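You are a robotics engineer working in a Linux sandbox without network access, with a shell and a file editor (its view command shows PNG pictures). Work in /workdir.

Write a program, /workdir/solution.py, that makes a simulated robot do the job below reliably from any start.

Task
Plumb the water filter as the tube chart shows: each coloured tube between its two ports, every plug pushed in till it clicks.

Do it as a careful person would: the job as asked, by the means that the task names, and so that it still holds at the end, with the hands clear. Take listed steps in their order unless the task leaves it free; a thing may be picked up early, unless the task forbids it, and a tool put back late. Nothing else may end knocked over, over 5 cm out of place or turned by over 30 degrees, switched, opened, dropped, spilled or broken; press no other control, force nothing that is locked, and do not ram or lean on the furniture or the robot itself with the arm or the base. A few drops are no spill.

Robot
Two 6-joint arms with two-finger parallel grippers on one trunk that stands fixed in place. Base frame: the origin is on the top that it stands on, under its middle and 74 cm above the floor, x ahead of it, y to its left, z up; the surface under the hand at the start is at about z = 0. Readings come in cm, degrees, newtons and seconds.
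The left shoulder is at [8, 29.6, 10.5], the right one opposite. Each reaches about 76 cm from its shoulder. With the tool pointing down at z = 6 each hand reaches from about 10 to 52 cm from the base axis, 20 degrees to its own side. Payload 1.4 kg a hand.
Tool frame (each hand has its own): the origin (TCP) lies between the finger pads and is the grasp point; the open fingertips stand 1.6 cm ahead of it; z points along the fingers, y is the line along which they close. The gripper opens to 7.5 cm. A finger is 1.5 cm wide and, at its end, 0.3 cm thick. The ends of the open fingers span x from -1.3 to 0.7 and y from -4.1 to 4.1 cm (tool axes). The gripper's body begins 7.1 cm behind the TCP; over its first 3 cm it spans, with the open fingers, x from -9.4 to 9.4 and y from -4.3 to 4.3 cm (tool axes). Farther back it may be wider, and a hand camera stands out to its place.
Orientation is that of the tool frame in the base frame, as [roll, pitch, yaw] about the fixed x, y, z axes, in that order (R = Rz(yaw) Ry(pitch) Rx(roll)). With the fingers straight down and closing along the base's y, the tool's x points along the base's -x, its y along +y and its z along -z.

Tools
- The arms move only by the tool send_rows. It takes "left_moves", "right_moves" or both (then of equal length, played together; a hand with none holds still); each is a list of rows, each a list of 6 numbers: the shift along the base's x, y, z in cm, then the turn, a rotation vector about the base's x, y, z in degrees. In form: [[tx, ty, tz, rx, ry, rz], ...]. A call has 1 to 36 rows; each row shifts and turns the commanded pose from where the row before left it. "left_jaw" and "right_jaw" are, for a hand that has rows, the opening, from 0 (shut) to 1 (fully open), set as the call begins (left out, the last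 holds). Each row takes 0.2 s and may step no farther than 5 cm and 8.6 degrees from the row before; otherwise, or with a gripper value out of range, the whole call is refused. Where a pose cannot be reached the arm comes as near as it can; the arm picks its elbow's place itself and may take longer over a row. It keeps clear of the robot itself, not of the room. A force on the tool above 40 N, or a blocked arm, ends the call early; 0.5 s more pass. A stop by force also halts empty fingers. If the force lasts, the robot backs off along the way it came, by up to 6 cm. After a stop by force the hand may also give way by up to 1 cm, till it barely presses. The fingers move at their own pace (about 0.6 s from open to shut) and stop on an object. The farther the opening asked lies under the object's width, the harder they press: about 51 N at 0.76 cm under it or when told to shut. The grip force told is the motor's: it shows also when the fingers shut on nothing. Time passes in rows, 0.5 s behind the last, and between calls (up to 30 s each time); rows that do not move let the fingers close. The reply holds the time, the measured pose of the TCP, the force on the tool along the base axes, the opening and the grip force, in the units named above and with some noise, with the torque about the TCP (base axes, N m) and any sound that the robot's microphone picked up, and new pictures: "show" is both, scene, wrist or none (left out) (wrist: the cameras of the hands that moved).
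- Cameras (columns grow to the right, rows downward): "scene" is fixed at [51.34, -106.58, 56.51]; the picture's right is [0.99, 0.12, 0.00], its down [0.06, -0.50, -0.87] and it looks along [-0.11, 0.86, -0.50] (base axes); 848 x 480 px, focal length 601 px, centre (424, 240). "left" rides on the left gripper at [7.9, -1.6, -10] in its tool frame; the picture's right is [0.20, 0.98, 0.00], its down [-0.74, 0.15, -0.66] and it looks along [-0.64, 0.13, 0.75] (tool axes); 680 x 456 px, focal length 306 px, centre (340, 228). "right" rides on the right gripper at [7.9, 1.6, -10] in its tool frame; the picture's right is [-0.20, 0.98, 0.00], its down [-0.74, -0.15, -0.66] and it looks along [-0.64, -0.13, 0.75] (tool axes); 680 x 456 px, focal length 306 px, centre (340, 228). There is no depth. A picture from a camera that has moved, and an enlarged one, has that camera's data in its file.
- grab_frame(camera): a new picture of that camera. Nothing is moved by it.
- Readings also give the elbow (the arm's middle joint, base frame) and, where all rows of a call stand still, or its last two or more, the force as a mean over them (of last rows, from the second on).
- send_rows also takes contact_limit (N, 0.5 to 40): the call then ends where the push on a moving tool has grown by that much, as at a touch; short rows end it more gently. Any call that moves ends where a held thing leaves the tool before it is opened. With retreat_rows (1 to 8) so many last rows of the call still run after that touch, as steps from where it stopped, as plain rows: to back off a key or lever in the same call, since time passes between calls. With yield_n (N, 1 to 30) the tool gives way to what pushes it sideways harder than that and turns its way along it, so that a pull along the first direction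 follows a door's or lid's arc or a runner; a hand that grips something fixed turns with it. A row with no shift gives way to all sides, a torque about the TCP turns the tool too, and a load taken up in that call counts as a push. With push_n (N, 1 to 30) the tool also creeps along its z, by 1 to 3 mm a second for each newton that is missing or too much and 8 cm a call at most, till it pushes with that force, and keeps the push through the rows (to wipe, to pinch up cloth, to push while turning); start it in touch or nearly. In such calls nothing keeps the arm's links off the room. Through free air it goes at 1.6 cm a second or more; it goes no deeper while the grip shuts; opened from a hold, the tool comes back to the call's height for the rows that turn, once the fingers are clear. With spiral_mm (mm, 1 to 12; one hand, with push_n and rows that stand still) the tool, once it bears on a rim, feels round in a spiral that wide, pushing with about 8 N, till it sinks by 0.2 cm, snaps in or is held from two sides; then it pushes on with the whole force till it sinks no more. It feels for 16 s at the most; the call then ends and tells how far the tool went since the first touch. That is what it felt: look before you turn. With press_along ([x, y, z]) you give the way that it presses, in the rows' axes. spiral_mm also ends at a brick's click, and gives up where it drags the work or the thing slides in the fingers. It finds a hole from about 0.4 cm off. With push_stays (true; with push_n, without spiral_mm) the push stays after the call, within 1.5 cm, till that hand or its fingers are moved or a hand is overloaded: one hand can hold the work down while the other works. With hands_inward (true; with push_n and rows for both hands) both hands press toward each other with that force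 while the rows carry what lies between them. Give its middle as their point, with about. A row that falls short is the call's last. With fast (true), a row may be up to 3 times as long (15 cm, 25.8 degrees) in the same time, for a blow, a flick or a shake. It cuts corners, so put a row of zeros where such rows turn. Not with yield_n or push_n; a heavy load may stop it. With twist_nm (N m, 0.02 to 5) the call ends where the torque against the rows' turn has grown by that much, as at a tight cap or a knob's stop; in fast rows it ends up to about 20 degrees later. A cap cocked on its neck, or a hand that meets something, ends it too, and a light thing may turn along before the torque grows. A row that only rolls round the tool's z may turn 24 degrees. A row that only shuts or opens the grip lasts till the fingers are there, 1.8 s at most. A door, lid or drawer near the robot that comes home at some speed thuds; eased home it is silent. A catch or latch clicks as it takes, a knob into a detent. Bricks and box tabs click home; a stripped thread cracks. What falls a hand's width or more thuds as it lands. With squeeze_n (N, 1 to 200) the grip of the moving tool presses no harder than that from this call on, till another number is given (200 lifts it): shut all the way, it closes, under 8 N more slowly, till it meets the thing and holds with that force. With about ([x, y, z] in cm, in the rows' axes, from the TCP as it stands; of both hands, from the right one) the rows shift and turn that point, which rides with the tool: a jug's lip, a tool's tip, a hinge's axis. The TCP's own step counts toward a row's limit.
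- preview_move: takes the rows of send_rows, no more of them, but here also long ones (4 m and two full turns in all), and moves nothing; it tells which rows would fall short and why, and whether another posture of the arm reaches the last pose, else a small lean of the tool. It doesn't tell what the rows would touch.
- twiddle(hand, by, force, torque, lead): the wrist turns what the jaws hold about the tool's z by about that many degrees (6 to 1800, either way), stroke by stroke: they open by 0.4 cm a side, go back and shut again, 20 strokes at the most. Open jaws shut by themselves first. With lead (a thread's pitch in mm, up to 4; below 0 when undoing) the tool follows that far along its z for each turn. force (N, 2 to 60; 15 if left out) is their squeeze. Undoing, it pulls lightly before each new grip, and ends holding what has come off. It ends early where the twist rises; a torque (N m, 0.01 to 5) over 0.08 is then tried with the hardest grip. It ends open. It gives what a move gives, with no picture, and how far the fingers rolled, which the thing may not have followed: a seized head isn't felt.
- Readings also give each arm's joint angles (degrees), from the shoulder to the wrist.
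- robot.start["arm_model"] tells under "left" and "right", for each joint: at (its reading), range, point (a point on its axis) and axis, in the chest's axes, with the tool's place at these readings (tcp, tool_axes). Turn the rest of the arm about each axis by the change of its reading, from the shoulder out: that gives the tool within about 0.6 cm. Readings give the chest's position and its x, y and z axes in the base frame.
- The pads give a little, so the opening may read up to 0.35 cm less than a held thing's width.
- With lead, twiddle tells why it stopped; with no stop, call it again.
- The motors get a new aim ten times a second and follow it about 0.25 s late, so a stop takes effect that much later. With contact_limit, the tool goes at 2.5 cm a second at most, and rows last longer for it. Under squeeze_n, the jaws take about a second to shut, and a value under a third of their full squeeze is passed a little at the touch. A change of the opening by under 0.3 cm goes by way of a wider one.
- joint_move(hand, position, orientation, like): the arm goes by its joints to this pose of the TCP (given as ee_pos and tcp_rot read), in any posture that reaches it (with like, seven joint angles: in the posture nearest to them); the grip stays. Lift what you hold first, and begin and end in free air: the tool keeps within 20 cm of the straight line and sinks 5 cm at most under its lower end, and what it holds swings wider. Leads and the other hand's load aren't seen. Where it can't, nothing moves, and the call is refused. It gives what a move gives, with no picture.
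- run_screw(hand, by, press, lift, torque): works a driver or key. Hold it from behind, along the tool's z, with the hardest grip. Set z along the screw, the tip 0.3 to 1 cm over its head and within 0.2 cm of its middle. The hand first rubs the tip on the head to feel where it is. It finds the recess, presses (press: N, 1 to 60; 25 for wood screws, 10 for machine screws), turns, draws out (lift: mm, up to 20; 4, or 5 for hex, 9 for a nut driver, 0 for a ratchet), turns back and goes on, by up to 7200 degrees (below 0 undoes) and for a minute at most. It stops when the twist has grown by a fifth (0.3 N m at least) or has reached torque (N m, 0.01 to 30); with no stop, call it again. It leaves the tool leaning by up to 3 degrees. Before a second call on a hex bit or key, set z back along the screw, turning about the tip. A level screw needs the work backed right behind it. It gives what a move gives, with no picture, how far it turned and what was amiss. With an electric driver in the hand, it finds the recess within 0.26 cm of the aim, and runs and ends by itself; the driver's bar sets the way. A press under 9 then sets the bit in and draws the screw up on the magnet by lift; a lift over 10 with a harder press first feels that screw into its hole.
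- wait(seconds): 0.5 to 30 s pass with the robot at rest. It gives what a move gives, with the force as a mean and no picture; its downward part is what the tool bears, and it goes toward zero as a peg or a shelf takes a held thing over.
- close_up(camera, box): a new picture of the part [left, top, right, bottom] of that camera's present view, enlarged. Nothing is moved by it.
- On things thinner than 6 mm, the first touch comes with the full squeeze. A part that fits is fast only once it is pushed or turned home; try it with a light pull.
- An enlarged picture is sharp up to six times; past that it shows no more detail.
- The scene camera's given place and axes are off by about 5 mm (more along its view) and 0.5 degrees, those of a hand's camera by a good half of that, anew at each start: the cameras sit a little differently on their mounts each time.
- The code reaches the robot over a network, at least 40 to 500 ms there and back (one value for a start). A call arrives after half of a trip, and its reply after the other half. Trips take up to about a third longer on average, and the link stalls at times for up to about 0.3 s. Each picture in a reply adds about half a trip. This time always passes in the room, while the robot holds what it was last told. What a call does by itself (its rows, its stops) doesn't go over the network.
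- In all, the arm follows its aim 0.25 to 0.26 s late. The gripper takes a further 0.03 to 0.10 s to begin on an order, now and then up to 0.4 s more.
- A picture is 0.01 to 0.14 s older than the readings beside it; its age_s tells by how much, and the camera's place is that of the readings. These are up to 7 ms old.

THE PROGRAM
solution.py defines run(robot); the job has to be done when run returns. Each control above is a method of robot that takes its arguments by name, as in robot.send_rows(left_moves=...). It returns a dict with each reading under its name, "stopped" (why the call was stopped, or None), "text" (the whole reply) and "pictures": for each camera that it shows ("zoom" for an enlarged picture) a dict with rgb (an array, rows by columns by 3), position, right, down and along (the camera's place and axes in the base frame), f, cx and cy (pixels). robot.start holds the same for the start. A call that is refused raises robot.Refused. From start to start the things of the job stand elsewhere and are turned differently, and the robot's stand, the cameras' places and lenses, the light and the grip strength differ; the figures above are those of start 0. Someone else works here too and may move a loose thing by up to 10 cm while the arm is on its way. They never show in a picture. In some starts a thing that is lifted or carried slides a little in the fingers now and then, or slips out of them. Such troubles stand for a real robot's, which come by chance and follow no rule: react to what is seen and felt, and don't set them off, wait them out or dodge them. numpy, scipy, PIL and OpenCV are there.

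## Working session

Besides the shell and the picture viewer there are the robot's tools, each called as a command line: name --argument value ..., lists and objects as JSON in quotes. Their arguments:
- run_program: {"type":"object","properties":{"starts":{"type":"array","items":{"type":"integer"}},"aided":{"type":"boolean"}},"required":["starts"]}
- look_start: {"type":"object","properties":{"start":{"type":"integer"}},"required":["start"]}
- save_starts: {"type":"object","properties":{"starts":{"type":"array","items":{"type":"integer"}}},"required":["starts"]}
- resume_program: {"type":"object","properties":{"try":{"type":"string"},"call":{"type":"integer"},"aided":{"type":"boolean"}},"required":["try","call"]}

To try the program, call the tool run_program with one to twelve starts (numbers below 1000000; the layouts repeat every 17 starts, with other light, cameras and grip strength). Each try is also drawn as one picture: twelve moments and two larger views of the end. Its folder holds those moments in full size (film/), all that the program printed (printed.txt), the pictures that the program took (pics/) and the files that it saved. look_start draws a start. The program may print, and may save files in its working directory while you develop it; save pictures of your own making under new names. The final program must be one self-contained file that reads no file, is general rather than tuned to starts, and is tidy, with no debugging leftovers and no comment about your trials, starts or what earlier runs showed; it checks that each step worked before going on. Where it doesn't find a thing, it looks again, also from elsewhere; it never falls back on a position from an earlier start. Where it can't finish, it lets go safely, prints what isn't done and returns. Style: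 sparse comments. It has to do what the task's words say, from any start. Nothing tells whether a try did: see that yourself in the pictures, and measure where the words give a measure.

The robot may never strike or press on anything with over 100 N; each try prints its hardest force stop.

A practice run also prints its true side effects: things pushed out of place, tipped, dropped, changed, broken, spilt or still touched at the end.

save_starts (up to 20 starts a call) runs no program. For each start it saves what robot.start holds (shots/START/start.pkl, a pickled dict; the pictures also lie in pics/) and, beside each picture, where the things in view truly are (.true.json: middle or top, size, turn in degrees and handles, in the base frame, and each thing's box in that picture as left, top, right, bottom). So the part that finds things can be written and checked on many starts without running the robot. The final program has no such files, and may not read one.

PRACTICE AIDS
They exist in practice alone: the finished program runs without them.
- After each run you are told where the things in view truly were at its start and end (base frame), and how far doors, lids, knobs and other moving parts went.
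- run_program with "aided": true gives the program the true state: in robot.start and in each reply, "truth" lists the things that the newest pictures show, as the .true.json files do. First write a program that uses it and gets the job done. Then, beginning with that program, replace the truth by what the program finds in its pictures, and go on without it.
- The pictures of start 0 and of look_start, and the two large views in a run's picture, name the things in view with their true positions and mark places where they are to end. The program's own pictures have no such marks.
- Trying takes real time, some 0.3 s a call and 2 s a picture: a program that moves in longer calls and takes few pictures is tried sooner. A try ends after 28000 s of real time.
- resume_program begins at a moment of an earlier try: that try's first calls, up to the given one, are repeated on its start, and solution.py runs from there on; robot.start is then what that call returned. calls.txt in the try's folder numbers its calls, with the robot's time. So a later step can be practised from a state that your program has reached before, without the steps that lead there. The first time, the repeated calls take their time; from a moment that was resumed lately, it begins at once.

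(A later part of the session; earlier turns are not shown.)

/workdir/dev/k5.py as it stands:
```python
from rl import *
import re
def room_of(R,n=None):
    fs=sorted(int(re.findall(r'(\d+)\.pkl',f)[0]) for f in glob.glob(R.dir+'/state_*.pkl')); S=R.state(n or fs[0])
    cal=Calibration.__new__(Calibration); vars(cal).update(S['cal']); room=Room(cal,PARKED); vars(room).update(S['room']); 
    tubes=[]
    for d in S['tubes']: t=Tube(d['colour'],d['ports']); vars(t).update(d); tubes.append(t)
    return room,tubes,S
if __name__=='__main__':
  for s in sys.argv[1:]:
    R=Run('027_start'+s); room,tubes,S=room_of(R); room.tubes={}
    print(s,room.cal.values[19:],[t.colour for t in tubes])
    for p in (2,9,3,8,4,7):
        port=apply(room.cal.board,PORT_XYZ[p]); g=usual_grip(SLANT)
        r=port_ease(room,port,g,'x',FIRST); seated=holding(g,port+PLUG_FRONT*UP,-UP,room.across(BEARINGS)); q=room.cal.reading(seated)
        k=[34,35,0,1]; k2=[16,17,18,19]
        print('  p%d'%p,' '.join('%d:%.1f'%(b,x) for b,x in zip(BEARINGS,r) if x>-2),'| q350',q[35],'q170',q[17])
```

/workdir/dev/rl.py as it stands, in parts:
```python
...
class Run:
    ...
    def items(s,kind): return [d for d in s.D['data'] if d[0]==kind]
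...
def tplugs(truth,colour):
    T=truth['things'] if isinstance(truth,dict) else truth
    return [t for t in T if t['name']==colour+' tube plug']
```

run_program --starts '[97,98,99,100,101,114,115,116,117,118,102,105]' --aided true

```text
start 97: the program ran to its end; ended at 855 s after 401 calls; force stops 0; side effects: none; picture: runs/036_start97/film.png
truly, at the start (base frame, cm): red tube middle [38.8, -61.3, 0.4]; red tube plug middle [35.1, -52.9, 0.8], turned 11.0 degrees; red tube plug middle [39.4, -52.2, 0.8], turned -171.0 degrees; orange tube middle [44.9, 11.9, 0.4]; orange tube plug middle [46.3, 1.9, 0.8], turned -168.0 degrees; orange tube plug middle [51.1, 3.9, 0.8], turned 34.0 degrees; yellow tube middle [13.8, -53.3, 0.4]; yellow tube plug middle [12.5, -43.3, 0.8], turned -3.0 degrees; yellow tube plug middle [17.7, -44.0, 0.8], turned 168.0 degrees; green tube middle [20.3, 8.1, 0.4]; blue tube plug middle [32.5, -2.9, 0.8], turned -164.0 degrees; blue tube plug middle [37.4, -1.1, 0.8], turned 24.0 degrees; black tube middle [50.6, -62.3, 0.6]; black tube plug middle [51.0, -52.4, 0.8], turned -57.0 degrees; black tube plug middle [48.3, -52.6, 0.8], turned -101.0 degrees; water filter unit middle [37.1, -28.1, 3.0], turned -92.0 degrees
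truly, at the end (base frame, cm): red tube middle [39.4, -13.7, 15.3]; red tube plug middle [45.9, -17.4, 6.9], turned 77.0 degrees; red tube plug middle [32.8, -10.4, 6.9], turned 94.0 degrees; orange tube middle [37.5, -20.3, 15.7]; orange tube plug middle [29.1, -16.9, 6.9], turned -100.0 degrees; orange tube plug middle [45.7, -24.4, 6.9], turned -102.0 degrees; yellow tube middle [37.2, -27.3, 15.7]; yellow tube plug middle [45.4, -31.4, 6.9], turned 77.0 degrees; yellow tube plug middle [28.8, -23.8, 6.9], turned 78.0 degrees; green tube middle [37.0, -34.8, 15.8]; green tube plug middle [28.5, -30.8, 6.9], turned -127.0 degrees; green tube plug middle [45.1, -39.4, 6.9], turned -121.0 degrees; blue tube middle [30.8, -43.0, 13.7]; blue tube plug middle [28.1, -40.7, 6.9], turned -150.0 degrees; blue tube plug middle [32.9, -45.6, 6.9], turned -145.0 degrees; black tube middle [36.4, -41.6, 15.8]
All tubes are plugged in.
time 855 calls 401 cpu 59 real 1465 mem 228

start 98: the program ran to its end; ended at 947 s after 466 calls; force stops 0; side effects: none; picture: runs/036_start98/film.png
truly, at the start (base frame, cm): red tube middle [63.1, -38.7, 0.4]; red tube plug middle [54.7, -34.6, 0.8], turned 52.0 degrees; red tube plug middle [58.3, -30.8, 0.8], turned -137.0 degrees; orange tube middle [18.4, 19.4, 0.4]; orange tube plug middle [23.5, 10.7, 0.8], turned -145.0 degrees; orange tube plug middle [27.1, 14.4, 0.8], turned 56.0 degrees; yellow tube middle [47.0, -40.4, 0.4]; yellow tube plug middle [36.9, -41.6, 0.8], turned 87.0 degrees; yellow tube plug middle [37.7, -36.4, 0.8], turned -102.0 degrees; green tube middle [-2.3, -7.0, 0.4]; green tube plug middle [5.9, -13.1, 0.8], turned -117.0 degrees; green tube plug middle [7.8, -8.3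, 0.8], turned 74.0 degrees; blue tube middle [12.0, 11.4, 0.5]; blue tube plug middle [14.4, 4.5, 0.8], turned -143.0 degrees; blue tube plug middle [18.4, 7.9, 0.8], turned 44.0 degrees; black tube middle [71.5, -30.5, 0.4]
truly, at the end (base frame, cm): red tube middle [31.8, -1.5, 15.2]; red tube plug middle [24.5, -3.7, 6.9], turned -19.0 degrees; red tube plug middle [38.6, 1.2, 6.9], turned -29.0 degrees; orange tube middle [35.3, -7.6, 15.7]; orange tube plug middle [43.5, -3.8, 6.9], turned 144.0 degrees; orange tube plug middle [26.7, -10.8, 6.9], turned 156.0 degrees; yellow tube middle [40.2, -12.6, 15.8]; yellow tube plug middle [31.6, -15.8, 6.9], turned -33.0 degrees; yellow tube plug middle [48.4, -8.7, 7.2], turned -38.0 degrees; green tube middle [45.7, -17.8, 15.8]; green tube plug middle [54.2, -14.4, 6.9], turned 135.0 degrees; green tube plug middle [36.6, -20.7, 7.0], turned 136.0 degrees; blue tube middle [47.1, -27.4, 13.7]; blue tube plug middle [43.6, -27.7, 6.9], turned -123.0 degrees; blue tube plug middle [50.4, -27.5, 6.9], turned -113.0 degrees; black tube middle [50.1, -22.4, 15.8]
black tube: the fingers missed its plug
blue tube: the hand was stopped
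All tubes are plugged in.
time 947 calls 466 cpu 71 real 1623 mem 289

start 99: the program ran to its end; ended at 899 s after 474 calls; force stops 0; side effects: none; picture: runs/036_start99/film.png
truly, at the start (base frame, cm): red tube middle [36.3, -66.6, 0.4]; red tube plug middle [33.5, -57.7, 0.8], turned 6.0 degrees; red tube plug middle [38.7, -57.6, 0.8], turned 177.0 degrees; orange tube middle [51.8, 9.5, 0.4]; yellow tube middle [22.5, -64.1, 0.4]; yellow tube plug middle [17.3, -55.5, 0.8], turned 21.0 degrees; yellow tube plug middle [22.4, -54.0, 0.8], turned -169.0 degrees; green tube middle [21.2, 12.3, 0.4]; green tube plug middle [22.6, 2.2, 0.8], turned -163.0 degrees; green tube plug middle [27.4, 4.2, 0.8], turned 29.0 degrees; blue tube middle [37.2, 7.3, 0.5]; blue tube plug middle [37.4, 0.0, 0.8], turned -162.0 degrees; blue tube plug middle [42.2, 2.0, 0.8], turned 26.0 degrees; black tube middle [44.7, -67.0, 0.4]; black tube plug middle [45.3, -56.8, 0.8], turned -14.0 degrees; black tube plug middle [50.3, -58.4, 0.8], turned 157.0 degrees
truly, at the end (base frame, cm): red tube middle [35.8, -12.7, 15.3]; red tube plug middle [42.1, -16.8, 7.0], turned 68.0 degrees; red tube plug middle [29.5, -8.8, 6.9], turned 104.0 degrees; orange tube middle [33.3, -19.2, 15.7]; orange tube plug middle [25.3, -15.0, 6.9], turned -69.0 degrees; orange tube plug middle [41.3, -23.8, 6.9], turned -83.0 degrees; yellow tube middle [32.6, -26.0, 15.7]; yellow tube plug middle [40.5, -30.7, 6.9], turned 85.0 degrees; yellow tube plug middle [24.5, -21.9, 6.9], turned 85.0 degrees; green tube middle [31.8, -33.5, 15.8]; green tube plug middle [23.8, -28.9, 6.9], turned -123.0 degrees; green tube plug middle [39.7, -38.7, 6.9], turned -126.0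 degrees; blue tube middle [25.0, -41.2, 13.7]; blue tube plug middle [22.6, -38.7, 6.9], turned -156.0 degrees; blue tube plug middle [27.0, -43.9, 6.9], turned -165.0 degrees; black tube middle [31.3, -39.8, 15.8]
All tubes are plugged in.
time 899 calls 474 cpu 64 real 1562 mem 228

start 100: the program ran to its end; ended at 796 s after 416 calls; force stops 0; side effects: none; picture: runs/036_start100/film.png
truly, at the start (base frame, cm): red tube middle [36.7, -67.0, 0.4]; red tube plug middle [33.5, -58.3, 0.8], turned 8.0 degrees; red tube plug middle [38.7, -57.9, 0.8], turned 179.0 degrees; orange tube middle [53.9, 9.9, 0.4]; orange tube plug middle [50.4, 0.5, 0.8], turned 164.0 degrees; orange tube plug middle [55.5, -0.1, 0.8], turned 5.0 degrees; yellow tube middle [13.3, -51.9, 0.4]; yellow tube plug middle [15.5, -42.0, 0.8], turned -23.0 degrees; yellow tube plug middle [20.1, -44.5, 0.8], turned 148.0 degrees; green tube middle [19.4, 8.4, 0.4]; green tube plug middle [19.7, -1.9, 0.8], turned -169.0 degrees; green tube plug middle [24.7, -0.4, 0.8], turned 23.0 degrees; blue tube middle [35.1, 4.9, 0.5]; blue tube plug middle [36.6, -2.3, 0.8], turned -151.0 degrees; blue tube plug middle [41.0, 0.5, 0.8], turned 37.0 degrees; black tube middle [49.9, -66.3, 0.4]
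truly, at the end (base frame, cm): red tube middle [39.8, -14.4, 15.3]; red tube plug middle [46.5, -17.8, 6.9], turned 81.0 degrees; red tube plug middle [33.0, -11.5, 6.9], turned 80.0 degrees; orange tube middle [38.2, -21.3, 15.7]; orange tube plug middle [29.6, -18.2, 6.9], turned -101.0 degrees; orange tube plug middle [46.6, -24.8, 6.9], turned -110.0 degrees; yellow tube middle [38.4, -28.2, 15.7]; yellow tube plug middle [46.8, -31.8, 6.9], turned 59.0 degrees; yellow tube plug middle [29.8, -25.2, 6.9], turned 60.0 degrees; green tube middle [38.5, -35.7, 15.8]; green tube plug middle [29.9, -32.2, 6.9], turned -130.0 degrees; green tube plug middle [46.9, -39.8, 6.9], turned -129.0 degrees; blue tube middle [32.8, -44.2, 13.7]; blue tube plug middle [30.0, -42.1, 6.9], turned -148.0 degrees; blue tube plug middle [35.1, -46.7, 6.9], turned -141.0 degrees; black tube middle [38.7, -42.0, 15.8]
All tubes are plugged in.
time 796 calls 416 cpu 60 real 1387 mem 228

start 101: the program ran to its end; ended at 873 s after 422 calls; force stops 0; side effects: none; picture: runs/036_start101/film.png
truly, at the start (base frame, cm): red tube middle [34.3, -63.3, 0.4]; red tube plug middle [35.6, -54.0, 0.8], turned -20.0 degrees; red tube plug middle [40.3, -56.2, 0.8], turned 152.0 degrees; orange tube middle [46.9, 10.8, 0.4]; orange tube plug middle [46.3, 0.8, 0.8], turned -179.0 degrees; orange tube plug middle [51.4, 1.8, 0.8], turned 22.0 degrees; yellow tube middle [21.7, -65.0, 0.4]; yellow tube plug middle [17.2, -55.9, 0.8], turned 16.0 degrees; yellow tube plug middle [22.3, -54.9, 0.8], turned -173.0 degrees; green tube middle [27.0, 13.0, 0.4]; green tube plug middle [23.5, 3.4, 0.8], turned 169.0 degrees; green tube plug middle [28.6, 3.0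, 0.8], turned 1.0 degrees; blue tube middle [40.7, 7.2, 0.5]; blue tube plug middle [37.1, 0.8, 0.8], turned 168.0 degrees; blue tube plug middle [42.3, 0.1, 0.8], turned -4.0 degrees; black tube middle [50.4, -66.2, 0.4]
truly, at the end (base frame, cm): red tube middle [35.5, -13.8, 15.3]; red tube plug middle [42.4, -16.7, 6.9], turned 88.0 degrees; red tube plug middle [28.5, -11.3, 6.9], turned 114.0 degrees; orange tube middle [34.3, -20.6, 15.8]; orange tube plug middle [25.6, -18.2, 6.9], turned -94.0 degrees; orange tube plug middle [43.0, -23.6, 6.9], turned -101.0 degrees; yellow tube middle [35.0, -27.5, 15.7]; yellow tube plug middle [43.6, -30.6, 6.9], turned 75.0 degrees; yellow tube plug middle [26.2, -25.1, 6.9], turned 76.0 degrees; green tube middle [35.6, -35.0, 15.8]; green tube plug middle [26.8, -32.1, 6.9], turned -131.0 degrees; green tube plug middle [44.3, -38.6, 6.9], turned -126.0 degrees; blue tube middle [30.4, -43.9, 13.7]; blue tube plug middle [27.6, -41.9, 6.9], turned -156.0 degrees; blue tube plug middle [32.9, -46.2, 6.9], turned -156.0 degrees; black tube middle [36.3, -41.3, 15.8]
blue tube: the hand was stopped
All tubes are plugged in.
time 873 calls 422 cpu 65 real 1596 mem 231

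start 114: the program ran to its end; ended at 792 s after 410 calls; force stops 0; side effects: none; picture: runs/036_start114/film.png
truly, at the start (base frame, cm): red tube middle [38.8, -61.3, 0.4]; red tube plug middle [35.1, -52.9, 0.8], turned 11.0 degrees; red tube plug middle [39.4, -52.2, 0.8], turned -171.0 degrees; orange tube middle [44.9, 11.9, 0.4]; orange tube plug middle [46.3, 1.9, 0.8], turned -168.0 degrees; orange tube plug middle [51.1, 3.9, 0.8], turned 34.0 degrees; yellow tube middle [13.8, -53.3, 0.4]; yellow tube plug middle [17.7, -44.0, 0.8], turned 168.0 degrees; green tube middle [20.3, 8.1, 0.4]; green tube plug middle [19.3, -2.1, 0.8], turned -176.0 degrees; green tube plug middle [24.5, -1.3, 0.8], turned 15.0 degrees; blue tube middle [32.7, 4.4, 0.5]; blue tube plug middle [32.5, -2.9, 0.8], turned -164.0 degrees; blue tube plug middle [37.4, -1.1, 0.8], turned 24.0 degrees; black tube middle [50.6, -62.3, 0.6]; black tube plug middle [51.0, -52.4, 0.8], turned -57.0 degrees
truly, at the end (base frame, cm): red tube middle [39.4, -13.7, 15.3]; red tube plug middle [45.9, -17.4, 6.9], turned 79.0 degrees; red tube plug middle [32.8, -10.4, 6.9], turned 94.0 degrees; orange tube middle [37.5, -20.3, 15.8]; orange tube plug middle [29.1, -16.9, 6.9], turned -104.0 degrees; orange tube plug middle [45.7, -24.4, 6.9], turned -107.0 degrees; yellow tube middle [37.2, -27.3, 15.7]; yellow tube plug middle [45.4, -31.4, 6.9], turned 69.0 degrees; yellow tube plug middle [28.8, -23.8, 6.9], turned 75.0 degrees; green tube middle [36.9, -34.8, 15.8]; green tube plug middle [28.5, -30.8, 6.9], turned -124.0 degrees; green tube plug middle [45.1, -39.4, 6.9], turned -121.0 degrees; blue tube middle [30.8, -43.0, 13.7]; blue tube plug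 middle [28.1, -40.7, 6.9], turned -152.0 degrees; blue tube plug middle [32.9, -45.6, 6.9], turned -151.0 degrees; black tube middle [36.5, -41.7, 15.8]
All tubes are plugged in.
time 792 calls 410 cpu 61 real 1408 mem 234

start 115: the program ran to its end; ended at 886 s after 467 calls; force stops 0; side effects: none; picture: runs/036_start115/film.png
truly, at the start (base frame, cm): red tube middle [63.1, -38.7, 0.4]; red tube plug middle [54.7, -34.6, 0.8], turned 52.0 degrees; red tube plug middle [58.3, -30.8, 0.8], turned -137.0 degrees; orange tube plug middle [27.1, 14.4, 0.8], turned 56.0 degrees; yellow tube middle [47.0, -40.4, 0.4]; yellow tube plug middle [36.9, -41.6, 0.8], turned 87.0 degrees; yellow tube plug middle [37.7, -36.4, 0.8], turned -102.0 degrees; green tube middle [-2.3, -7.0, 0.4]; green tube plug middle [5.9, -13.1, 0.8], turned -117.0 degrees; green tube plug middle [7.8, -8.3, 0.8], turned 74.0 degrees; blue tube middle [12.0, 11.4, 0.5]; blue tube plug middle [14.4, 4.5, 0.8], turned -143.0 degrees; black tube middle [71.5, -30.5, 0.4]; black tube plug middle [62.8, -25.1, 0.8], turned 48.0 degrees; black tube plug middle [66.6, -21.5, 0.8], turned -141.0 degrees; water filter unit middle [40.4, -12.6, 3.0], turned -45.0 degrees
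truly, at the end (base frame, cm): red tube middle [31.7, -1.5, 15.2]; red tube plug middle [24.5, -3.7, 6.9], turned -15.0 degrees; red tube plug middle [38.5, 1.2, 7.0], turned -26.0 degrees; orange tube middle [35.4, -7.6, 15.7]; orange tube plug middle [43.5, -3.8, 6.9], turned 146.0 degrees; orange tube plug middle [26.7, -10.8, 6.9], turned 155.0 degrees; yellow tube middle [40.4, -12.6, 15.7]; yellow tube plug middle [31.7, -15.8, 6.9], turned -26.0 degrees; yellow tube plug middle [48.5, -8.7, 6.9], turned -37.0 degrees; green tube middle [45.6, -17.8, 15.8]; green tube plug middle [54.2, -14.4, 6.9], turned 131.0 degrees; green tube plug middle [36.6, -20.7, 6.9], turned 133.0 degrees; blue tube middle [47.0, -27.4, 13.7]; blue tube plug middle [43.6, -27.7, 6.9], turned -112.0 degrees; blue tube plug middle [50.4, -27.5, 6.9], turned -111.0 degrees; black tube middle [50.1, -22.4, 15.8]
All tubes are plugged in.
time 886 calls 467 cpu 69 real 1540 mem 293

start 116: the program ran to its end; ended at 1121 s after 565 calls; force stops 0; side effects: none; picture: runs/036_start116/film.png
truly, at the start (base frame, cm): red tube middle [36.3, -66.6, 0.4]; red tube plug middle [33.5, -57.7, 0.8], turned 6.0 degrees; red tube plug middle [38.7, -57.6, 0.8], turned 177.0 degrees; orange tube middle [51.8, 9.5, 0.4]; orange tube plug middle [46.6, 0.9, 0.8], turned 154.0 degrees; orange tube plug middle [51.6, -0.5, 0.8], turned -5.0 degrees; yellow tube middle [22.5, -64.1, 0.4]; yellow tube plug middle [17.3, -55.5, 0.8], turned 21.0 degrees; yellow tube plug middle [22.4, -54.0, 0.8], turned -169.0 degrees; green tube middle [21.2, 12.3, 0.4]; green tube plug middle [22.6, 2.2, 0.8], turned -163.0 degrees; green tube plug middle [27.4, 4.2, 0.8],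 turned 29.0 degrees; blue tube middle [37.2, 7.3, 0.5]; blue tube plug middle [37.4, 0.0, 0.8], turned -162.0 degrees; blue tube plug middle [42.2, 2.0, 0.8], turned 26.0 degrees; black tube middle [44.7, -67.0, 0.4]
truly, at the end (base frame, cm): red tube middle [35.9, -12.5, 15.3]; red tube plug middle [42.1, -16.8, 6.9], turned 82.0 degrees; red tube plug middle [29.5, -8.8, 6.9], turned 87.0 degrees; orange tube middle [33.4, -19.0, 15.7]; orange tube plug middle [25.3, -15.0, 6.9], turned -88.0 degrees; orange tube plug middle [41.3, -23.8, 6.9], turned -88.0 degrees; yellow tube middle [32.5, -26.2, 15.7]; yellow tube plug middle [40.5, -30.7, 6.9], turned 63.0 degrees; yellow tube plug middle [24.5, -21.9, 6.9], turned 87.0 degrees; green tube middle [31.8, -33.6, 15.8]; green tube plug middle [23.8, -28.9, 6.9], turned -111.0 degrees; green tube plug middle [39.7, -38.7, 6.9], turned -125.0 degrees; blue tube middle [25.0, -41.2, 13.7]; blue tube plug middle [22.6, -38.7, 6.9], turned -165.0 degrees; blue tube plug middle [27.0, -43.9, 6.9], turned -167.0 degrees; black tube middle [31.2, -39.8, 15.8]
red tube: its plug did not go in
All tubes are plugged in.
time 1121 calls 565 cpu 69 real 1947 mem 230

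start 117: the program ran to its end; ended at 1009 s after 503 calls; force stops 0; side effects: none; picture: runs/036_start117/film.png
truly, at the start (base frame, cm): red tube middle [36.7, -67.0, 0.4]; red tube plug middle [33.5, -58.3, 0.8], turned 8.0 degrees; red tube plug middle [38.7, -57.9, 0.8], turned 179.0 degrees; orange tube middle [53.9, 9.9, 0.4]; orange tube plug middle [50.4, 0.5, 0.8], turned 164.0 degrees; orange tube plug middle [55.5, -0.1, 0.8], turned 5.0 degrees; yellow tube middle [13.3, -51.9, 0.4]; yellow tube plug middle [15.5, -42.0, 0.8], turned -23.0 degrees; yellow tube plug middle [20.1, -44.5, 0.8], turned 148.0 degrees; green tube middle [19.4, 8.4, 0.4]; green tube plug middle [19.7, -1.9, 0.8], turned -169.0 degrees; green tube plug middle [24.7, -0.4, 0.8], turned 23.0 degrees; blue tube middle [35.1, 4.9, 0.5]; blue tube plug middle [36.6, -2.3, 0.8], turned -151.0 degrees; blue tube plug middle [41.0, 0.5, 0.8], turned 37.0 degrees; black tube middle [49.9, -66.3, 0.4]
truly, at the end (base frame, cm): red tube middle [39.8, -14.5, 15.3]; red tube plug middle [46.5, -17.8, 6.9], turned 81.0 degrees; red tube plug middle [33.0, -11.5, 6.9], turned 87.0 degrees; orange tube middle [38.2, -21.3, 15.8]; orange tube plug middle [29.6, -18.2, 6.9], turned -99.0 degrees; orange tube plug middle [46.6, -24.8, 6.9], turned -108.0 degrees; yellow tube middle [38.4, -28.2, 15.7]; yellow tube plug middle [46.7, -31.8, 6.9], turned 59.0 degrees; yellow tube plug middle [29.8, -25.2, 6.9], turned 61.0 degrees; green tube middle [38.5, -35.7, 15.8]; green tube plug middle [29.9, -32.2, 6.9], turned -128.0 degrees; green tube plug middle [46.9, -39.8, 6.9], turned -128.0 degrees; blue tube middle [32.8, -44.2, 13.7]; blue tube plug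 middle [30.0, -42.1, 6.9], turned -150.0 degrees; blue tube plug middle [35.1, -46.7, 6.9], turned -143.0 degrees; black tube middle [38.7, -42.0, 15.8]
red tube: its plug did not go in
blue tube: the hand was stopped
All tubes are plugged in.
time 1009 calls 503 cpu 69 real 1691 mem 229

start 118: the program ran to its end; ended at 805 s after 410 calls; force stops 0; side effects: none; picture: runs/036_start118/film.png
truly, at the start (base frame, cm): red tube middle [34.3, -63.3, 0.4]; red tube plug middle [35.6, -54.0, 0.8], turned -20.0 degrees; red tube plug middle [40.3, -56.2, 0.8], turned 152.0 degrees; orange tube middle [46.9, 10.8, 0.4]; orange tube plug middle [46.3, 0.8, 0.8], turned -179.0 degrees; orange tube plug middle [51.4, 1.8, 0.8], turned 22.0 degrees; yellow tube middle [21.7, -65.0, 0.4]; yellow tube plug middle [17.2, -55.9, 0.8], turned 16.0 degrees; yellow tube plug middle [22.3, -54.9, 0.8], turned -173.0 degrees; green tube middle [27.0, 13.0, 0.4]; green tube plug middle [23.5, 3.4, 0.8], turned 169.0 degrees; green tube plug middle [28.6, 3.0, 0.8], turned 1.0 degrees; blue tube middle [40.7, 7.2, 0.5]; blue tube plug middle [37.1, 0.8, 0.8], turned 168.0 degrees; blue tube plug middle [42.3, 0.1, 0.8], turned -4.0 degrees; black tube middle [50.4, -66.2, 0.4]
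truly, at the end (base frame, cm): red tube middle [35.5, -13.7, 15.3]; red tube plug middle [42.4, -16.7, 6.9], turned 89.0 degrees; red tube plug middle [28.5, -11.3, 6.9], turned 98.0 degrees; orange tube middle [34.4, -20.6, 15.8]; orange tube plug middle [25.6, -18.2, 6.9], turned -98.0 degrees; orange tube plug middle [43.0, -23.6, 6.9], turned -105.0 degrees; yellow tube middle [35.1, -27.6, 15.8]; yellow tube plug middle [43.6, -30.6, 6.9], turned 65.0 degrees; yellow tube plug middle [26.2, -25.1, 7.0], turned 67.0 degrees; green tube middle [35.6, -35.1, 15.8]; green tube plug middle [26.8, -32.1, 6.9], turned -122.0 degrees; green tube plug middle [44.3, -38.6, 6.9], turned -125.0 degrees; blue tube middle [30.5, -43.9, 13.7]; blue tube plug middle [27.6, -41.9, 6.9], turned -156.0 degrees; blue tube plug middle [32.9, -46.2, 6.9], turned -149.0 degrees; black tube middle [36.3, -41.3, 15.8]
All tubes are plugged in.
time 805 calls 410 cpu 66 real 1410 mem 228

start 102: the program ran to its end; ended at 953 s after 470 calls; force stops 0; side effects: none; picture: runs/036_start102/film.png
truly, at the start (base frame, cm): red tube middle [57.6, -50.6, 0.4]; red tube plug middle [50.1, -45.1, 0.8], turned 41.0 degrees; red tube plug middle [54.3, -41.9, 0.8], turned -147.0 degrees; orange tube middle [17.2, 17.8, 0.4]; orange tube plug middle [20.6, 8.3, 0.8], turned -156.0 degrees; orange tube plug middle [24.8, 11.3, 0.8], turned 46.0 degrees; yellow tube middle [48.8, -55.0, 0.4]; yellow tube plug middle [40.8, -48.8, 0.8], turned 42.0 degrees; yellow tube plug middle [44.9, -45.7, 0.8], turned -147.0 degrees; green tube middle [-7.3, -6.5, 0.4]; green tube plug middle [2.1, -10.4, 0.8], turned 59.0 degrees; blue tube middle [8.1, 1.9, 0.5];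 blue tube plug middle [15.3, 0.4, 0.8], turned 61.0 degrees; black tube middle [70.3, -37.0, 0.4]; black tube plug middle [60.6, -33.7, 0.8], turned 61.0 degrees; black tube plug middle [63.5, -29.4, 0.8], turned -128.0 degrees
truly, at the end (base frame, cm): red tube middle [20.9, -13.8, 15.2]; red tube plug middle [13.5, -15.7, 6.9], turned -26.0 degrees; red tube plug middle [27.8, -11.3, 6.9], turned -38.0 degrees; orange tube middle [24.2, -19.8, 15.7]; orange tube plug middle [32.5, -16.4, 6.9], turned 142.0 degrees; orange tube plug middle [15.5, -22.9, 6.9], turned 137.0 degrees; yellow tube middle [29.0, -25.0, 15.7]; yellow tube plug middle [20.3, -28.0, 6.9], turned -54.0 degrees; yellow tube plug middle [37.3, -21.5, 6.9], turned -50.0 degrees; green tube middle [34.1, -30.4, 15.8]; green tube plug middle [42.8, -27.3, 6.9], turned 122.0 degrees; green tube plug middle [25.1, -33.1, 6.9], turned 116.0 degrees; blue tube middle [35.3, -40.1, 13.7]; blue tube plug middle [31.9, -40.3, 6.9], turned -137.0 degrees; blue tube plug middle [38.7, -40.3, 6.9], turned -126.0 degrees; black tube middle [38.5, -35.1, 15.8]
All tubes are plugged in.
time 953 calls 470 cpu 63 real 1665 mem 227

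start 105: the program ran to its end; ended at 973 s after 463 calls; force stops 0; side effects: none; picture: runs/036_start105/film.png
truly, at the start (base frame, cm): red tube middle [65.0, -42.4, 0.4]; red tube plug middle [57.7, -36.6, 0.8], turned 39.0 degrees; red tube plug middle [61.9, -33.6, 0.8], turned -149.0 degrees; orange tube middle [24.5, 25.5, 0.4]; orange tube plug middle [26.4, 15.6, 0.8], turned -165.0 degrees; orange tube plug middle [31.0, 17.9, 0.8], turned 37.0 degrees; yellow tube middle [55.7, -52.8, 0.4]; yellow tube plug middle [48.7, -45.5, 0.8], turned 33.0 degrees; yellow tube plug middle [53.3, -43.0, 0.8], turned -156.0 degrees; green tube middle [6.7, 6.1, 0.4]; green tube plug middle [9.6, -3.8, 0.8], turned -154.0 degrees; green tube plug middle [14.0, -1.1, 0.8], turned 37.0 degrees; blue tube middle [16.1, 10.8, 0.5]; blue tube plug middle [23.0, 8.6, 0.8], turned 55.0 degrees; black tube middle [75.1, -32.0, 0.4]; black tube plug middle [65.0, -30.2, 0.8], turned 70.0 degrees
truly, at the end (base frame, cm): red tube middle [28.5, -5.8, 15.2]; red tube plug middle [21.0, -7.5, 6.9], turned 1.0 degrees; red tube plug middle [35.4, -3.6, 6.9], turned -30.0 degrees; orange tube middle [31.7, -12.2, 15.7]; orange tube plug middle [40.0, -8.8, 6.9], turned 141.0 degrees; orange tube plug middle [22.7, -14.8, 6.9], turned 165.0 degrees; yellow tube middle [36.4, -17.4, 15.7]; yellow tube plug middle [27.4, -20.0, 7.0], turned -25.0 degrees; yellow tube plug middle [44.6, -14.1, 6.9], turned -41.0 degrees; green tube middle [41.1, -22.9, 15.8]; green tube plug middle [49.9, -20.1, 6.9], turned 131.0 degrees; green tube plug middle [32.0, -25.3, 6.9], turned 130.0 degrees; blue tube middle [42.0, -33.1, 13.7]; blue tube plug middle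 [45.3, -32.9, 6.9], turned 114.0 degrees; blue tube plug middle [38.5, -32.7, 6.9], turned 118.0 degrees; black tube middle [45.3, -27.8, 15.8]
black tube: its plug is too far askew in the fingers
All tubes are plugged in.
time 972 calls 463 cpu 61 real 1642 mem 228
```

```bash
cd /workdir/dev; cat sg.sh; grep -n "== step" ../runs/036_start98/log.txt | cut -c1-100; grep -n -iE "heard" ../runs/036_start98/log.txt | cut -c1-220
```

```text
#!/bin/bash
# sg.sh RUN from to : very condensed log
awk -v a=${2:-0} -v b=${3:-9999} '$1>=a && $1<=b' /workdir/runs/$1*/log.txt | grep -E '== step| x |raised_plugs|hanging_plug|other_plug|> land|held_plug|confirm|second_grasp|> seat|> stand|> raise|> take |grip \(0|!|sight_hole' | grep -vE "x (take_hanging|raise_plug|push_home|find_raised)" | uniq | sed -E 's/np.int64//g; s/np.float64//g; s/\[ +/[/g; s/ +/ /g; s/ = None//; s/from \(\[.*\]\) \[/| [/; s/the force on the tool changed.*\[\]/limit/; s/\[[0-9.]+s\]//; s/ cpu.*//; s/ y-?[0-9]+ t/t/g; s/^ ?([0-9]+) [0-9]+ /\1 /; s/> raise_plug.*/> raise_plug/; s/\(\(\[[^)]*\)\)\)$//' | cut -c1-${W:-170}
27:  30   73  == step black [] cpu 36 real 202
45:  46  135  == step black [] cpu 37 real 271
61:  54  147  == step black [] cpu 38 real 283
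79:  67  177  == step black [] cpu 40 real 320
113:  98  235  == step black [np.int64(4)] cpu 42 real 431
139: 124  287  == step blue [] cpu 44 real 520
157: 135  312  == step blue [] cpu 45 real 548
175: 149  342  == step blue [] cpu 47 real 595
201: 172  385  == step blue [np.int64(6)] cpu 48 real 653
227: 198  430  == step green [] cpu 49 real 717
245: 212  460  == step green [] cpu 51 real 751
277: 239  510  == step green [np.int64(8)] cpu 53 real 828
301: 262  550  == step yellow [] cpu 55 real 885
319: 275  581  == step yellow [] cpu 56 real 929
349: 302  633  == step yellow [np.int64(9)] cpu 58 real 1074
373: 325  673  == step orange [] cpu 60 real 1159
391: 340  706  == step orange [] cpu 62 real 1205
421: 367  755  == step orange [np.int64(10)] cpu 63 real 1308
445: 386  788  == step red [] cpu 65 real 1368
463: 402  827  == step red [] cpu 67 real 1408
480: 415  856  == step red [] cpu 67 real 1448
510: 442  904  == step red [np.int64(11)] cpu 69 real 1555
108:  94  227       !  ['heard: snap'] F [-0.5, 1.4, 21.0] at [41.02, -25.07, 7.92]
134: 120  280       !  ['heard: snap'] F [-2.4, -0.9, 19.8] at [59.29, -19.55, 7.59]
196: 168  378       !  ['heard: snap'] F [-1.6, -1.3, 21.1] at [50.35, -27.78, 7.64]
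222: 194  422       !  ['heard: snap'] F [-1.1, 0.0, 19.6] at [43.48, -27.81, 7.82]
272: 235  503       !  ['heard: snap'] F [-2.0, -2.1, 21.0] at [54.28, -14.35, 7.52]
296: 258  543       !  ['heard: snap'] F [-1.1, 1.0, 22.4] at [36.84, -21.27, 7.83]
344: 298  626       !  ['heard: snap'] F [-2.3, -0.3, 22.9] at [48.67, -9.25, 7.79]
368: 321  665       !  ['heard: snap'] F [1.3, 0.3, 20.8] at [32.01, -16.55, 8.32]
416: 363  748       !  ['heard: snap'] F [-0.9, 0.8, 22.6] at [43.96, -4.44, 8.01]
440: 382  781       !  ['heard: snap'] F [-1.1, 1.0, 23.6] at [27.21, -11.79, 8.36]
505: 438  897       !  ['heard: snap'] F [-0.6, -0.5, 22.4] at [39.14, 0.18, 7.78]
529: 458  932       !  ['heard: snap'] F [-0.6, -0.6, 21.2] at [25.24, -5.07, 8.35]
```

```bash
cd /workdir/dev; export OMP_NUM_THREADS=1 OPENBLAS_NUM_THREADS=1; sed -n 335,373p ../runs/036_start98/log.txt | cut -c1-200; cat > v2.py <<'E'
from rl import *
R=Run(sys.argv[1]); c=sys.argv[2]
for n,d in sorted(R.vs.items()):
    if n>int(sys.argv[3]): print(n,[ (t['centre'],t.get('tilt')) for t in tplugs(d[5],c)])
T=R.vs[max(R.vs)][5]; T=T['things'] if isinstance(T,dict) else T
print([t for t in T if 'yellow' in t['name']][:2])
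E
python3 v2.py 036_start98 yellow 290
```

```text
 288  608   < held_plug  = (([-0.4   0.    1.51] [-0.67  0.    0.74]) 1.43) from [-0.29  0.    1.47] th -41.1 -> -42.0 [42.9, -9.8, 9.7] y-35 t11 [44.8, -6.1, 11.9] y-36 t1 
 288  608   > land (yellow [50.68 -8.48  6.1 ] 190.00 [-0.43  0.4  -0.  ])
 290  612     < hanging_plug  = ([ 47.97 -11.52   9.4 ] [ 0.1   0.09 -0.99] 0.55) [45.9, -11.7, 8.9] y-36 t11 [48.3, -8.1, 11.2] y-36 t0 
 290  612    < other_plug (yellow) = [ 47.97 -11.52   0.  ]  
 292  616    < settle  = None err [ 0.05  0.02 -0.21] rot [-0.27  0.14  0.13] 
 295  620   < settle  = None err [-0.02 -0.12 -0.14] rot [-0.37  0.03 -0.05] 
 296  623   < depth = 0.98 f -0.17 s 0.04 F [-0.32, -0.74, 6.87] T [-0.05, -0.05, 0.02] w 1.31
 297  623    < hanging_plug  = ([ 48.07 -11.44   8.82] [ 0.    0.08 -1.  ] 0.49) [46.1, -11.8, 8.3] y-35 t9 [48.6, -8.7, 7.5] y-36 t1 
 297  623   < other_plug (yellow [ 48.02 -11.54   8.5 ]) = [ 48.07 -11.44   0.  ]  
 298  626       !  ['heard: snap'] F [-2.3, -0.3, 22.9] at [48.67, -9.25, 7.79]
 298  626    < depth = 1.89 f -0.30 s 0.41 F [-1.39, -0.22, 22.61] T [-0.07, -0.08, 0.02] w 1.31
 299  628    < depth = 1.06 f 0.13 s -0.05 F [-1.64, -1.73, -7.31] T [-0.03, 0.03, -0.02] w 1.31
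 300  629   < push_home  = True [0.07 0.05] 
 301  631   < grip (3.00) = 3.00  
 302  633  == step yellow [np.int64(9)] cpu 58 real 1074
 302  633  > find_hanging (yellow)
 303  635   < travel ([  53.2    31.71   84.54   73.15  140.9  -104.6 ]) = None err [-0.06  0.36 -0.56 -0.2  -0.    0.19] 
 304  635   < follow_filter  = False [ 42.6  -12.49  45.23] 
 305  639   < travel ([ 45.52   4.51 111.95  48.71 109.01 -77.11]) = None err [ 0.6   0.09 -0.93  1.45  0.86 -0.16] 
 306  639   < follow_filter  = True [ 42.6  -12.49  45.23] 
 306  639   < hanging_plug  = ([ 48.21 -11.63   8.67] [ 0.04  0.13 -0.99] 0.70) [46.1, -11.8, 8.3] y-36 t9 [48.6, -8.7, 7.2] y-36 t1 [0.8s]
 306  639  < find_hanging  = ([ 48.21 -11.63   8.67] [ 0.04  0.13 -0.99] 0.70)  [1.0s]
 306  639  second_grasp (2.08 -45.00 290.00 190.00)
 306  639  > take_hanging (yellow ([ 48.21 -11.63   8.67] [ 0.04  0.13 -0.99] 0.70) -45.00 290.00)
 307  643   < travel ([ 47.97  27.64  92.    56.16 132.15 -95.11] 3.00) = None err [-0.36 -0.81  0.99 -0.82 -0.62  0.62] 
 308  643   confirm ([ 48.15 -11.42   8.68] [ 0.04  0.13 -0.99] [0.66]) from ([ 48.21 -11.63   8.67] [ 0.04  0.13 -0.99]) [46.1, -11.8, 8.3] y-36 t9 [48.6, -8.7, 7.2] y-36 t1
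 312  650   < settle  = None err [-0.03 -0.02  0.01] rot [ 0.36 -0.16 -0.03] 
 313  652   < grip (0.00) = 1.31  
 314  656  > seat (yellow 2 190.00 (1.50 3.00))
 315  656   < sight_hole (yellow 2) = [ 33.69 -15.49   6.1 ] off [0.02 0.11 0.  ] 
 316  656   < held_plug  = (([-0.39  0.    1.48] [-0.73  0.    0.68]) 1.39) from [-0.4  -0.    1.47] th -44.9 -> -47.0 [29.4, -13.9, 10.1] y-32 t2 [48.5, -8.7, 7.2] y-37 t2 
 319  661   < settle  = None err [-0.02 -0.11  0.03] rot [-0.18 -0.11 -0.07] 
 320  663   < depth = 0.94 f -0.08 s 0.20 F [2.43, -0.21, 5.46] T [-0.11, -0.1, -0.03] w 1.31
 321  665       !  ['heard: snap'] F [1.3, 0.3, 20.8] at [32.01, -16.55, 8.32]
 321  665    < depth = 1.69 f -0.15 s 0.45 F [0.77, 0.56, 21.84] T [-0.17, -0.07, -0.04] w 1.31
 322  667    < depth = 1.32 f 0.12 s -0.12 F [0.95, -0.81, -6.99] T [0.11, 0.1, 0.03] w 1.31
 323  669   < push_home  = True [0.08 0.03] 
 324  670   < grip (3.00) = 3.00  
 325  673  == step orange [] cpu 60 real 1159
297 [([46.1, -11.8, 8.3], 9), ([48.6, -8.7, 7.5], 1)]
304 [([46.1, -11.8, 8.3], 9), ([48.6, -8.7, 7.2], 1)]
306 [([46.1, -11.8, 8.3], 9), ([48.6, -8.7, 7.2], 1)]
308 [([46.1, -11.8, 8.3], 9), ([48.6, -8.7, 7.2], 1)]
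315 [([29.4, -13.9, 10.1], 2), ([48.5, -8.7, 7.2], 2)]
316 [([29.4, -13.9, 10.1], 2), ([48.5, -8.7, 7.2], 2)]
327 [([31.6, -15.8, 6.9], 1), ([48.5, -8.7, 7.2], 3)]
329 [([31.6, -15.8, 6.9], 1), ([48.5, -8.7, 7.2], 3)]
342 [([31.6, -15.8, 6.9], 1), ([48.5, -8.7, 7.2], 3)]
344 [([31.6, -15.8, 6.9], 1), ([48.5, -8.7, 7.2], 3)]
352 [([31.6, -15.8, 6.9], 1), ([48.5, -8.7, 7.2], 3)]
353 [([31.6, -15.8, 6.9], 1), ([48.5, -8.7, 7.2], 3)]
355 [([31.6, -15.8, 6.9], 1), ([48.5, -8.7, 7.2], 3)]
362 [([31.6, -15.8, 6.9], 2), ([48.5, -8.7, 7.2], 3)]
369 [([31.6, -15.8, 6.9], 2), ([48.5, -8.7, 7.2], 3)]
371 [([31.6, -15.8, 6.9], 2), ([48.5, -8.7, 7.2], 3)]
373 [([31.6, -15.8, 6.9], 2), ([48.5, -8.7, 7.2], 3)]
377 [([31.6, -15.8, 6.9], 2), ([48.5, -8.7, 7.2], 3)]
378 [([31.6, -15.8, 6.9], 2), ([48.5, -8.7, 7.2], 3)]
388 [([31.6, -15.8, 6.9], 2), ([48.5, -8.7, 7.2], 3)]
390 [([31.6, -15.8, 6.9], 2), ([48.5, -8.7, 7.2], 3)]
404 [([31.6, -15.8, 6.9], 2), ([48.5, -8.7, 7.2], 3)]
406 [([31.6, -15.8, 6.9], 2), ([48.5, -8.7, 7.2], 3)]
417 [([31.6, -15.8, 6.9], 2), ([48.5, -8.7, 7.2], 3)]
419 [([31.6, -15.8, 6.9], 2), ([48.5, -8.7, 7.2], 3)]
427 [([31.6, -15.8, 6.9], 2), ([48.5, -8.7, 7.2], 3)]
428 [([31.6, -15.8, 6.9], 2), ([48.5, -8.7, 7.2], 3)]
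430 [([31.6, -15.8, 6.9], 2), ([48.5, -8.7, 7.2], 3)]
437 [([31.6, -15.8, 6.9], 2), ([48.4, -8.7, 7.2], 3)]
444 [([31.6, -15.8, 6.9], 2), ([48.4, -8.7, 7.2], 3)]
446 [([31.6, -15.8, 6.9], 2), ([48.4, -8.7, 7.2], 3)]
448 [([31.6, -15.8, 6.9], 2), ([48.4, -8.7, 7.2], 3)]
453 [([31.6, -15.8, 6.9], 2), ([48.4, -8.7, 7.2], 3)]
454 [([31.6, -15.8, 6.9], 2), ([48.4, -8.7, 7.2], 3)]
464 [([31.6, -15.8, 6.9], 2), ([48.4, -8.7, 7.2], 3)]
466 [([31.6, -15.8, 6.9], 2), ([48.4, -8.7, 7.2], 3)]
[{'name': 'yellow tube', 'centre': [40.2, -12.6, 15.8], 'corners': [[31.7, -15.8, 9.1], [31.7, -15.8, 9.1], [48.3, -8.8, 9.3], [48.3, -8.8, 9.3]], 'top_z': 21.1}, {'name': 'yellow tube plug', 'centre': [31.6, -15.8, 6.9], 'size': [1.5, 1.4, 4.6], 'yaw': -33.0, 'tilt': 2, 'foot_top_z': [4.6, 9.3]}]
```

```bash
cd /workdir/dev; export OMP_NUM_THREADS=1 OPENBLAS_NUM_THREADS=1; cat > v3.py <<'E'
# per snap: push, pull, relax readings and the plug's true height afterwards
from k5 import *
rows=[]
for name in sorted(os.path.basename(d) for p in sys.argv[1:] for d in glob.glob('/workdir/runs/%s*'%p)):
    if not os.path.exists('/workdir/runs/%s/data.pkl'%name): continue
    R=Run(name); RS=R.D['rows']
    for i,(n,k,r) in enumerate(RS):
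        if 'snap' in r['text']:
            seq=[r]
            for n2,k2,r2 in RS[i+1:i+8]:
                seq.append(r2)
                if 'right_jaw' in k2: break
            p=np.array(r['right_ee_pos']); z=None
            for m in sorted(R.vs):
                if m>n2 and R.vs[m][5]:
                    T=R.vs[m][5]; T=T['things'] if isinstance(T,dict) else T
                    c=[t for t in T if t['name'].endswith('plug') and np.hypot(*(np.array(t['centre'][:2])-p[:2]))<2.2 and t['centre'][2]<7.8]
                    if c: z=c[0]['centre'][2],c[0]['foot_top_z'],c[0].get('tilt'); break
            rows.append((z[0] if z else 0,name,n,z,[(round(s['right_ee_pos'][2]-p[2],2),round(s.get('right_mean force',s['right_wrist_force'])[2],1)) for s in seq]))
print(len(rows))
for r in sorted(rows,key=lambda r:-r[0])[:16]: print(*r[1:])
print()
for r in sorted(rows,key=lambda r:min(s[1] for s in r[4]))[:12]: print(*r[1:])
print()
for r in sorted(rows,key=lambda r:-max(s[0] for s in r[4]))[:8]: print(*r[1:])
print(np.percentile([min(s[1] for s in r[4]) for r in rows],[0,10,50,90,100]),np.percentile([r[4][-2][1] for r in rows],[0,10,50,90,100]),np.percentile([r[4][0][1] for r in rows],[0,10,50,90,100]))
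E
python3 v3.py 033 036
```

```text
286
036_start98 298 (7.2, [4.8, 9.5], 1) [(np.float64(0.0), 22.6), (np.float64(0.77), -7.3), (np.float64(0.7), 1.4), (np.float64(0.55), 0.7)]
033_start75 439 (7.0, [4.7, 9.3], 1) [(np.float64(0.0), 20.3), (np.float64(0.41), -7.8), (np.float64(0.34), 0.9), (np.float64(0.36), -0.1)]
033_start81 180 (7.0, [4.7, 9.3], 1) [(np.float64(0.0), 21.9), (np.float64(0.58), -9.1), (np.float64(0.52), 0.2), (np.float64(0.53), 0.1)]
036_start115 434 (7.0, [4.6, 9.3], 0) [(np.float64(0.0), 21.5), (np.float64(0.43), -7.7), (np.float64(0.38), 1.3), (np.float64(0.32), 0.2)]
036_start118 224 (7.0, [4.6, 9.3], 2) [(np.float64(0.0), 19.2), (np.float64(0.57), -8.4), (np.float64(0.44), 1.0), (np.float64(0.44), -0.0)]
036_start98 258 (7.0, [4.6, 9.3], 2) [(np.float64(0.0), 20.7), (np.float64(0.32), -7.4), (np.float64(0.29), -0.4), (np.float64(0.24), -0.1)]
036_start99 84 (7.0, [4.7, 9.3], 2) [(np.float64(0.0), 20.6), (np.float64(0.74), -3.4), (np.float64(0.6), 2.7), (np.float64(0.47), 0.9)]
033_start68 48 (6.9, [4.6, 9.2], 0) [(np.float64(0.0), 18.7), (np.float64(0.93), -5.3), (np.float64(0.79), 0.8), (np.float64(0.78), 0.5)]
033_start68 70 (6.9, [4.6, 9.2], 0) [(np.float64(0.0), 19.4), (np.float64(0.57), -6.8), (np.float64(0.46), -0.2), (np.float64(0.46), 0.1)]
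033_start68 153 (6.9, [4.6, 9.2], 2) [(np.float64(0.0), 20.0), (np.float64(0.53), -5.7), (np.float64(0.43), 0.2), (np.float64(0.43), 0.1)]
033_start68 206 (6.9, [4.6, 9.2], 0) [(np.float64(0.0), 21.5), (np.float64(0.92), -4.7), (np.float64(0.76), 1.5), (np.float64(0.76), 0.4)]
033_start68 226 (6.9, [4.6, 9.2], 1) [(np.float64(0.0), 20.8), (np.float64(0.51), -5.1), (np.float64(0.4), 3.8), (np.float64(0.34), 0.9)]
033_start68 280 (6.9, [4.6, 9.2], 1) [(np.float64(0.0), 21.1), (np.float64(0.69), -3.6), (np.float64(0.58), 2.2), (np.float64(0.5), 0.5)]
033_start70 50 (6.9, [4.6, 9.2], 0) [(np.float64(0.0), 21.9), (np.float64(0.61), -5.1), (np.float64(0.48), 2.1), (np.float64(0.38), 0.6)]
033_start70 72 (6.9, [4.6, 9.2], 1) [(np.float64(0.0), 21.2), (np.float64(0.51), -6.2), (np.float64(0.41), 1.5), (np.float64(0.41), 0.3)]
033_start70 122 (6.9, [4.6, 9.2], 0) [(np.float64(0.0), 21.0), (np.float64(0.57), -4.3), (np.float64(0.49), 2.0), (np.float64(0.38), 0.3)]

033_start81 180 (7.0, [4.7, 9.3], 1) [(np.float64(0.0), 21.9), (np.float64(0.58), -9.1), (np.float64(0.52), 0.2), (np.float64(0.53), 0.1)]
033_start82 310 (6.9, [4.6, 9.3], 2) [(np.float64(0.0), 17.6), (np.float64(0.44), -8.9), (np.float64(0.34), -0.1), (np.float64(0.38), -0.3)]
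033_start75 154 (6.9, [4.6, 9.2], 2) [(np.float64(0.0), 21.2), (np.float64(0.51), -8.8), (np.float64(0.4), 0.2), (np.float64(0.37), -0.0)]
036_start115 459 (6.9, [4.6, 9.2], 2) [(np.float64(0.0), 21.9), (np.float64(0.33), -8.8), (np.float64(0.28), 0.7), (np.float64(0.3), -0.1)]
036_start98 194 (6.9, [4.6, 9.2], 1) [(np.float64(0.0), 21.1), (np.float64(0.3), -8.6), (np.float64(0.23), -1.0), (np.float64(0.48), -0.6)]
033_start74 407 (6.9, [4.6, 9.3], 2) [(np.float64(0.0), 20.7), (np.float64(0.4), -8.5), (np.float64(0.35), -0.7), (np.float64(0.37), -0.3)]
036_start115 147 (6.9, [4.6, 9.2], 1) [(np.float64(0.0), 20.6), (np.float64(0.29), -8.4), (np.float64(0.25), -0.5), (np.float64(0.28), -0.1)]
036_start118 224 (7.0, [4.6, 9.3], 2) [(np.float64(0.0), 19.2), (np.float64(0.57), -8.4), (np.float64(0.44), 1.0), (np.float64(0.44), -0.0)]
033_start74 129 None [(np.float64(0.0), 20.2), (np.float64(0.36), -8.2), (np.float64(0.29), -0.7), (np.float64(0.35), -0.8)]
033_start81 67 None [(np.float64(0.0), 21.9), (np.float64(0.28), -8.2), (np.float64(0.23), 0.4), (np.float64(0.23), 0.1)]
033_start81 248 (6.9, [4.6, 9.3], 2) [(np.float64(0.0), 21.8), (np.float64(0.49), -8.2), (np.float64(0.41), -0.1), (np.float64(0.48), -0.1)]
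033_start74 261 (6.9, [4.6, 9.2], 1) [(np.float64(0.0), 20.5), (np.float64(0.46), -8.0), (np.float64(0.38), 0.6), (np.float64(0.5), 0.1)]

033_start73 434 None [(np.float64(0.0), 20.2), (np.float64(1.25), -3.7), (np.float64(1.09), 0.9), (np.float64(1.07), -0.1)]
033_start73 53 (6.9, [4.6, 9.2], 0) [(np.float64(0.0), 19.3), (np.float64(1.06), -5.7), (np.float64(0.8), -0.7), (np.float64(0.89), -0.4)]
033_start80 51 (6.9, [4.6, 9.2], 0) [(np.float64(0.0), 21.8), (np.float64(1.02), -5.2), (np.float64(0.84), 2.2), (np.float64(0.85), 0.8)]
036_start97 53 (6.9, [4.6, 9.2], 0) [(np.float64(0.0), 20.7), (np.float64(1.01), -5.4), (np.float64(0.83), 1.1), (np.float64(0.82), 0.0)]
036_start105 455 None [(np.float64(0.0), 18.0), (np.float64(0.84), -7.6), (np.float64(0.71), -2.3), (np.float64(0.98), -0.8)]
036_start114 53 (6.9, [4.6, 9.2], 1) [(np.float64(0.0), 19.8), (np.float64(0.98), -5.1), (np.float64(0.83), 1.2), (np.float64(0.81), 0.3)]
036_start102 130 (6.9, [4.6, 9.2], 0) [(np.float64(0.0), 21.1), (np.float64(0.97), -5.4), (np.float64(0.8), -0.5), (np.float64(0.82), 0.2)]
033_start73 374 None [(np.float64(0.0), 20.1), (np.float64(0.95), -5.8), (np.float64(0.75), -0.8), (np.float64(0.74), -0.5)]
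[-9.1  -7.35 -5.65 -4.   -3.3 ] [-2.3  -0.7   0.85  2.45  4.4 ] [17.1  19.15 20.6  22.1  24.7 ]
```

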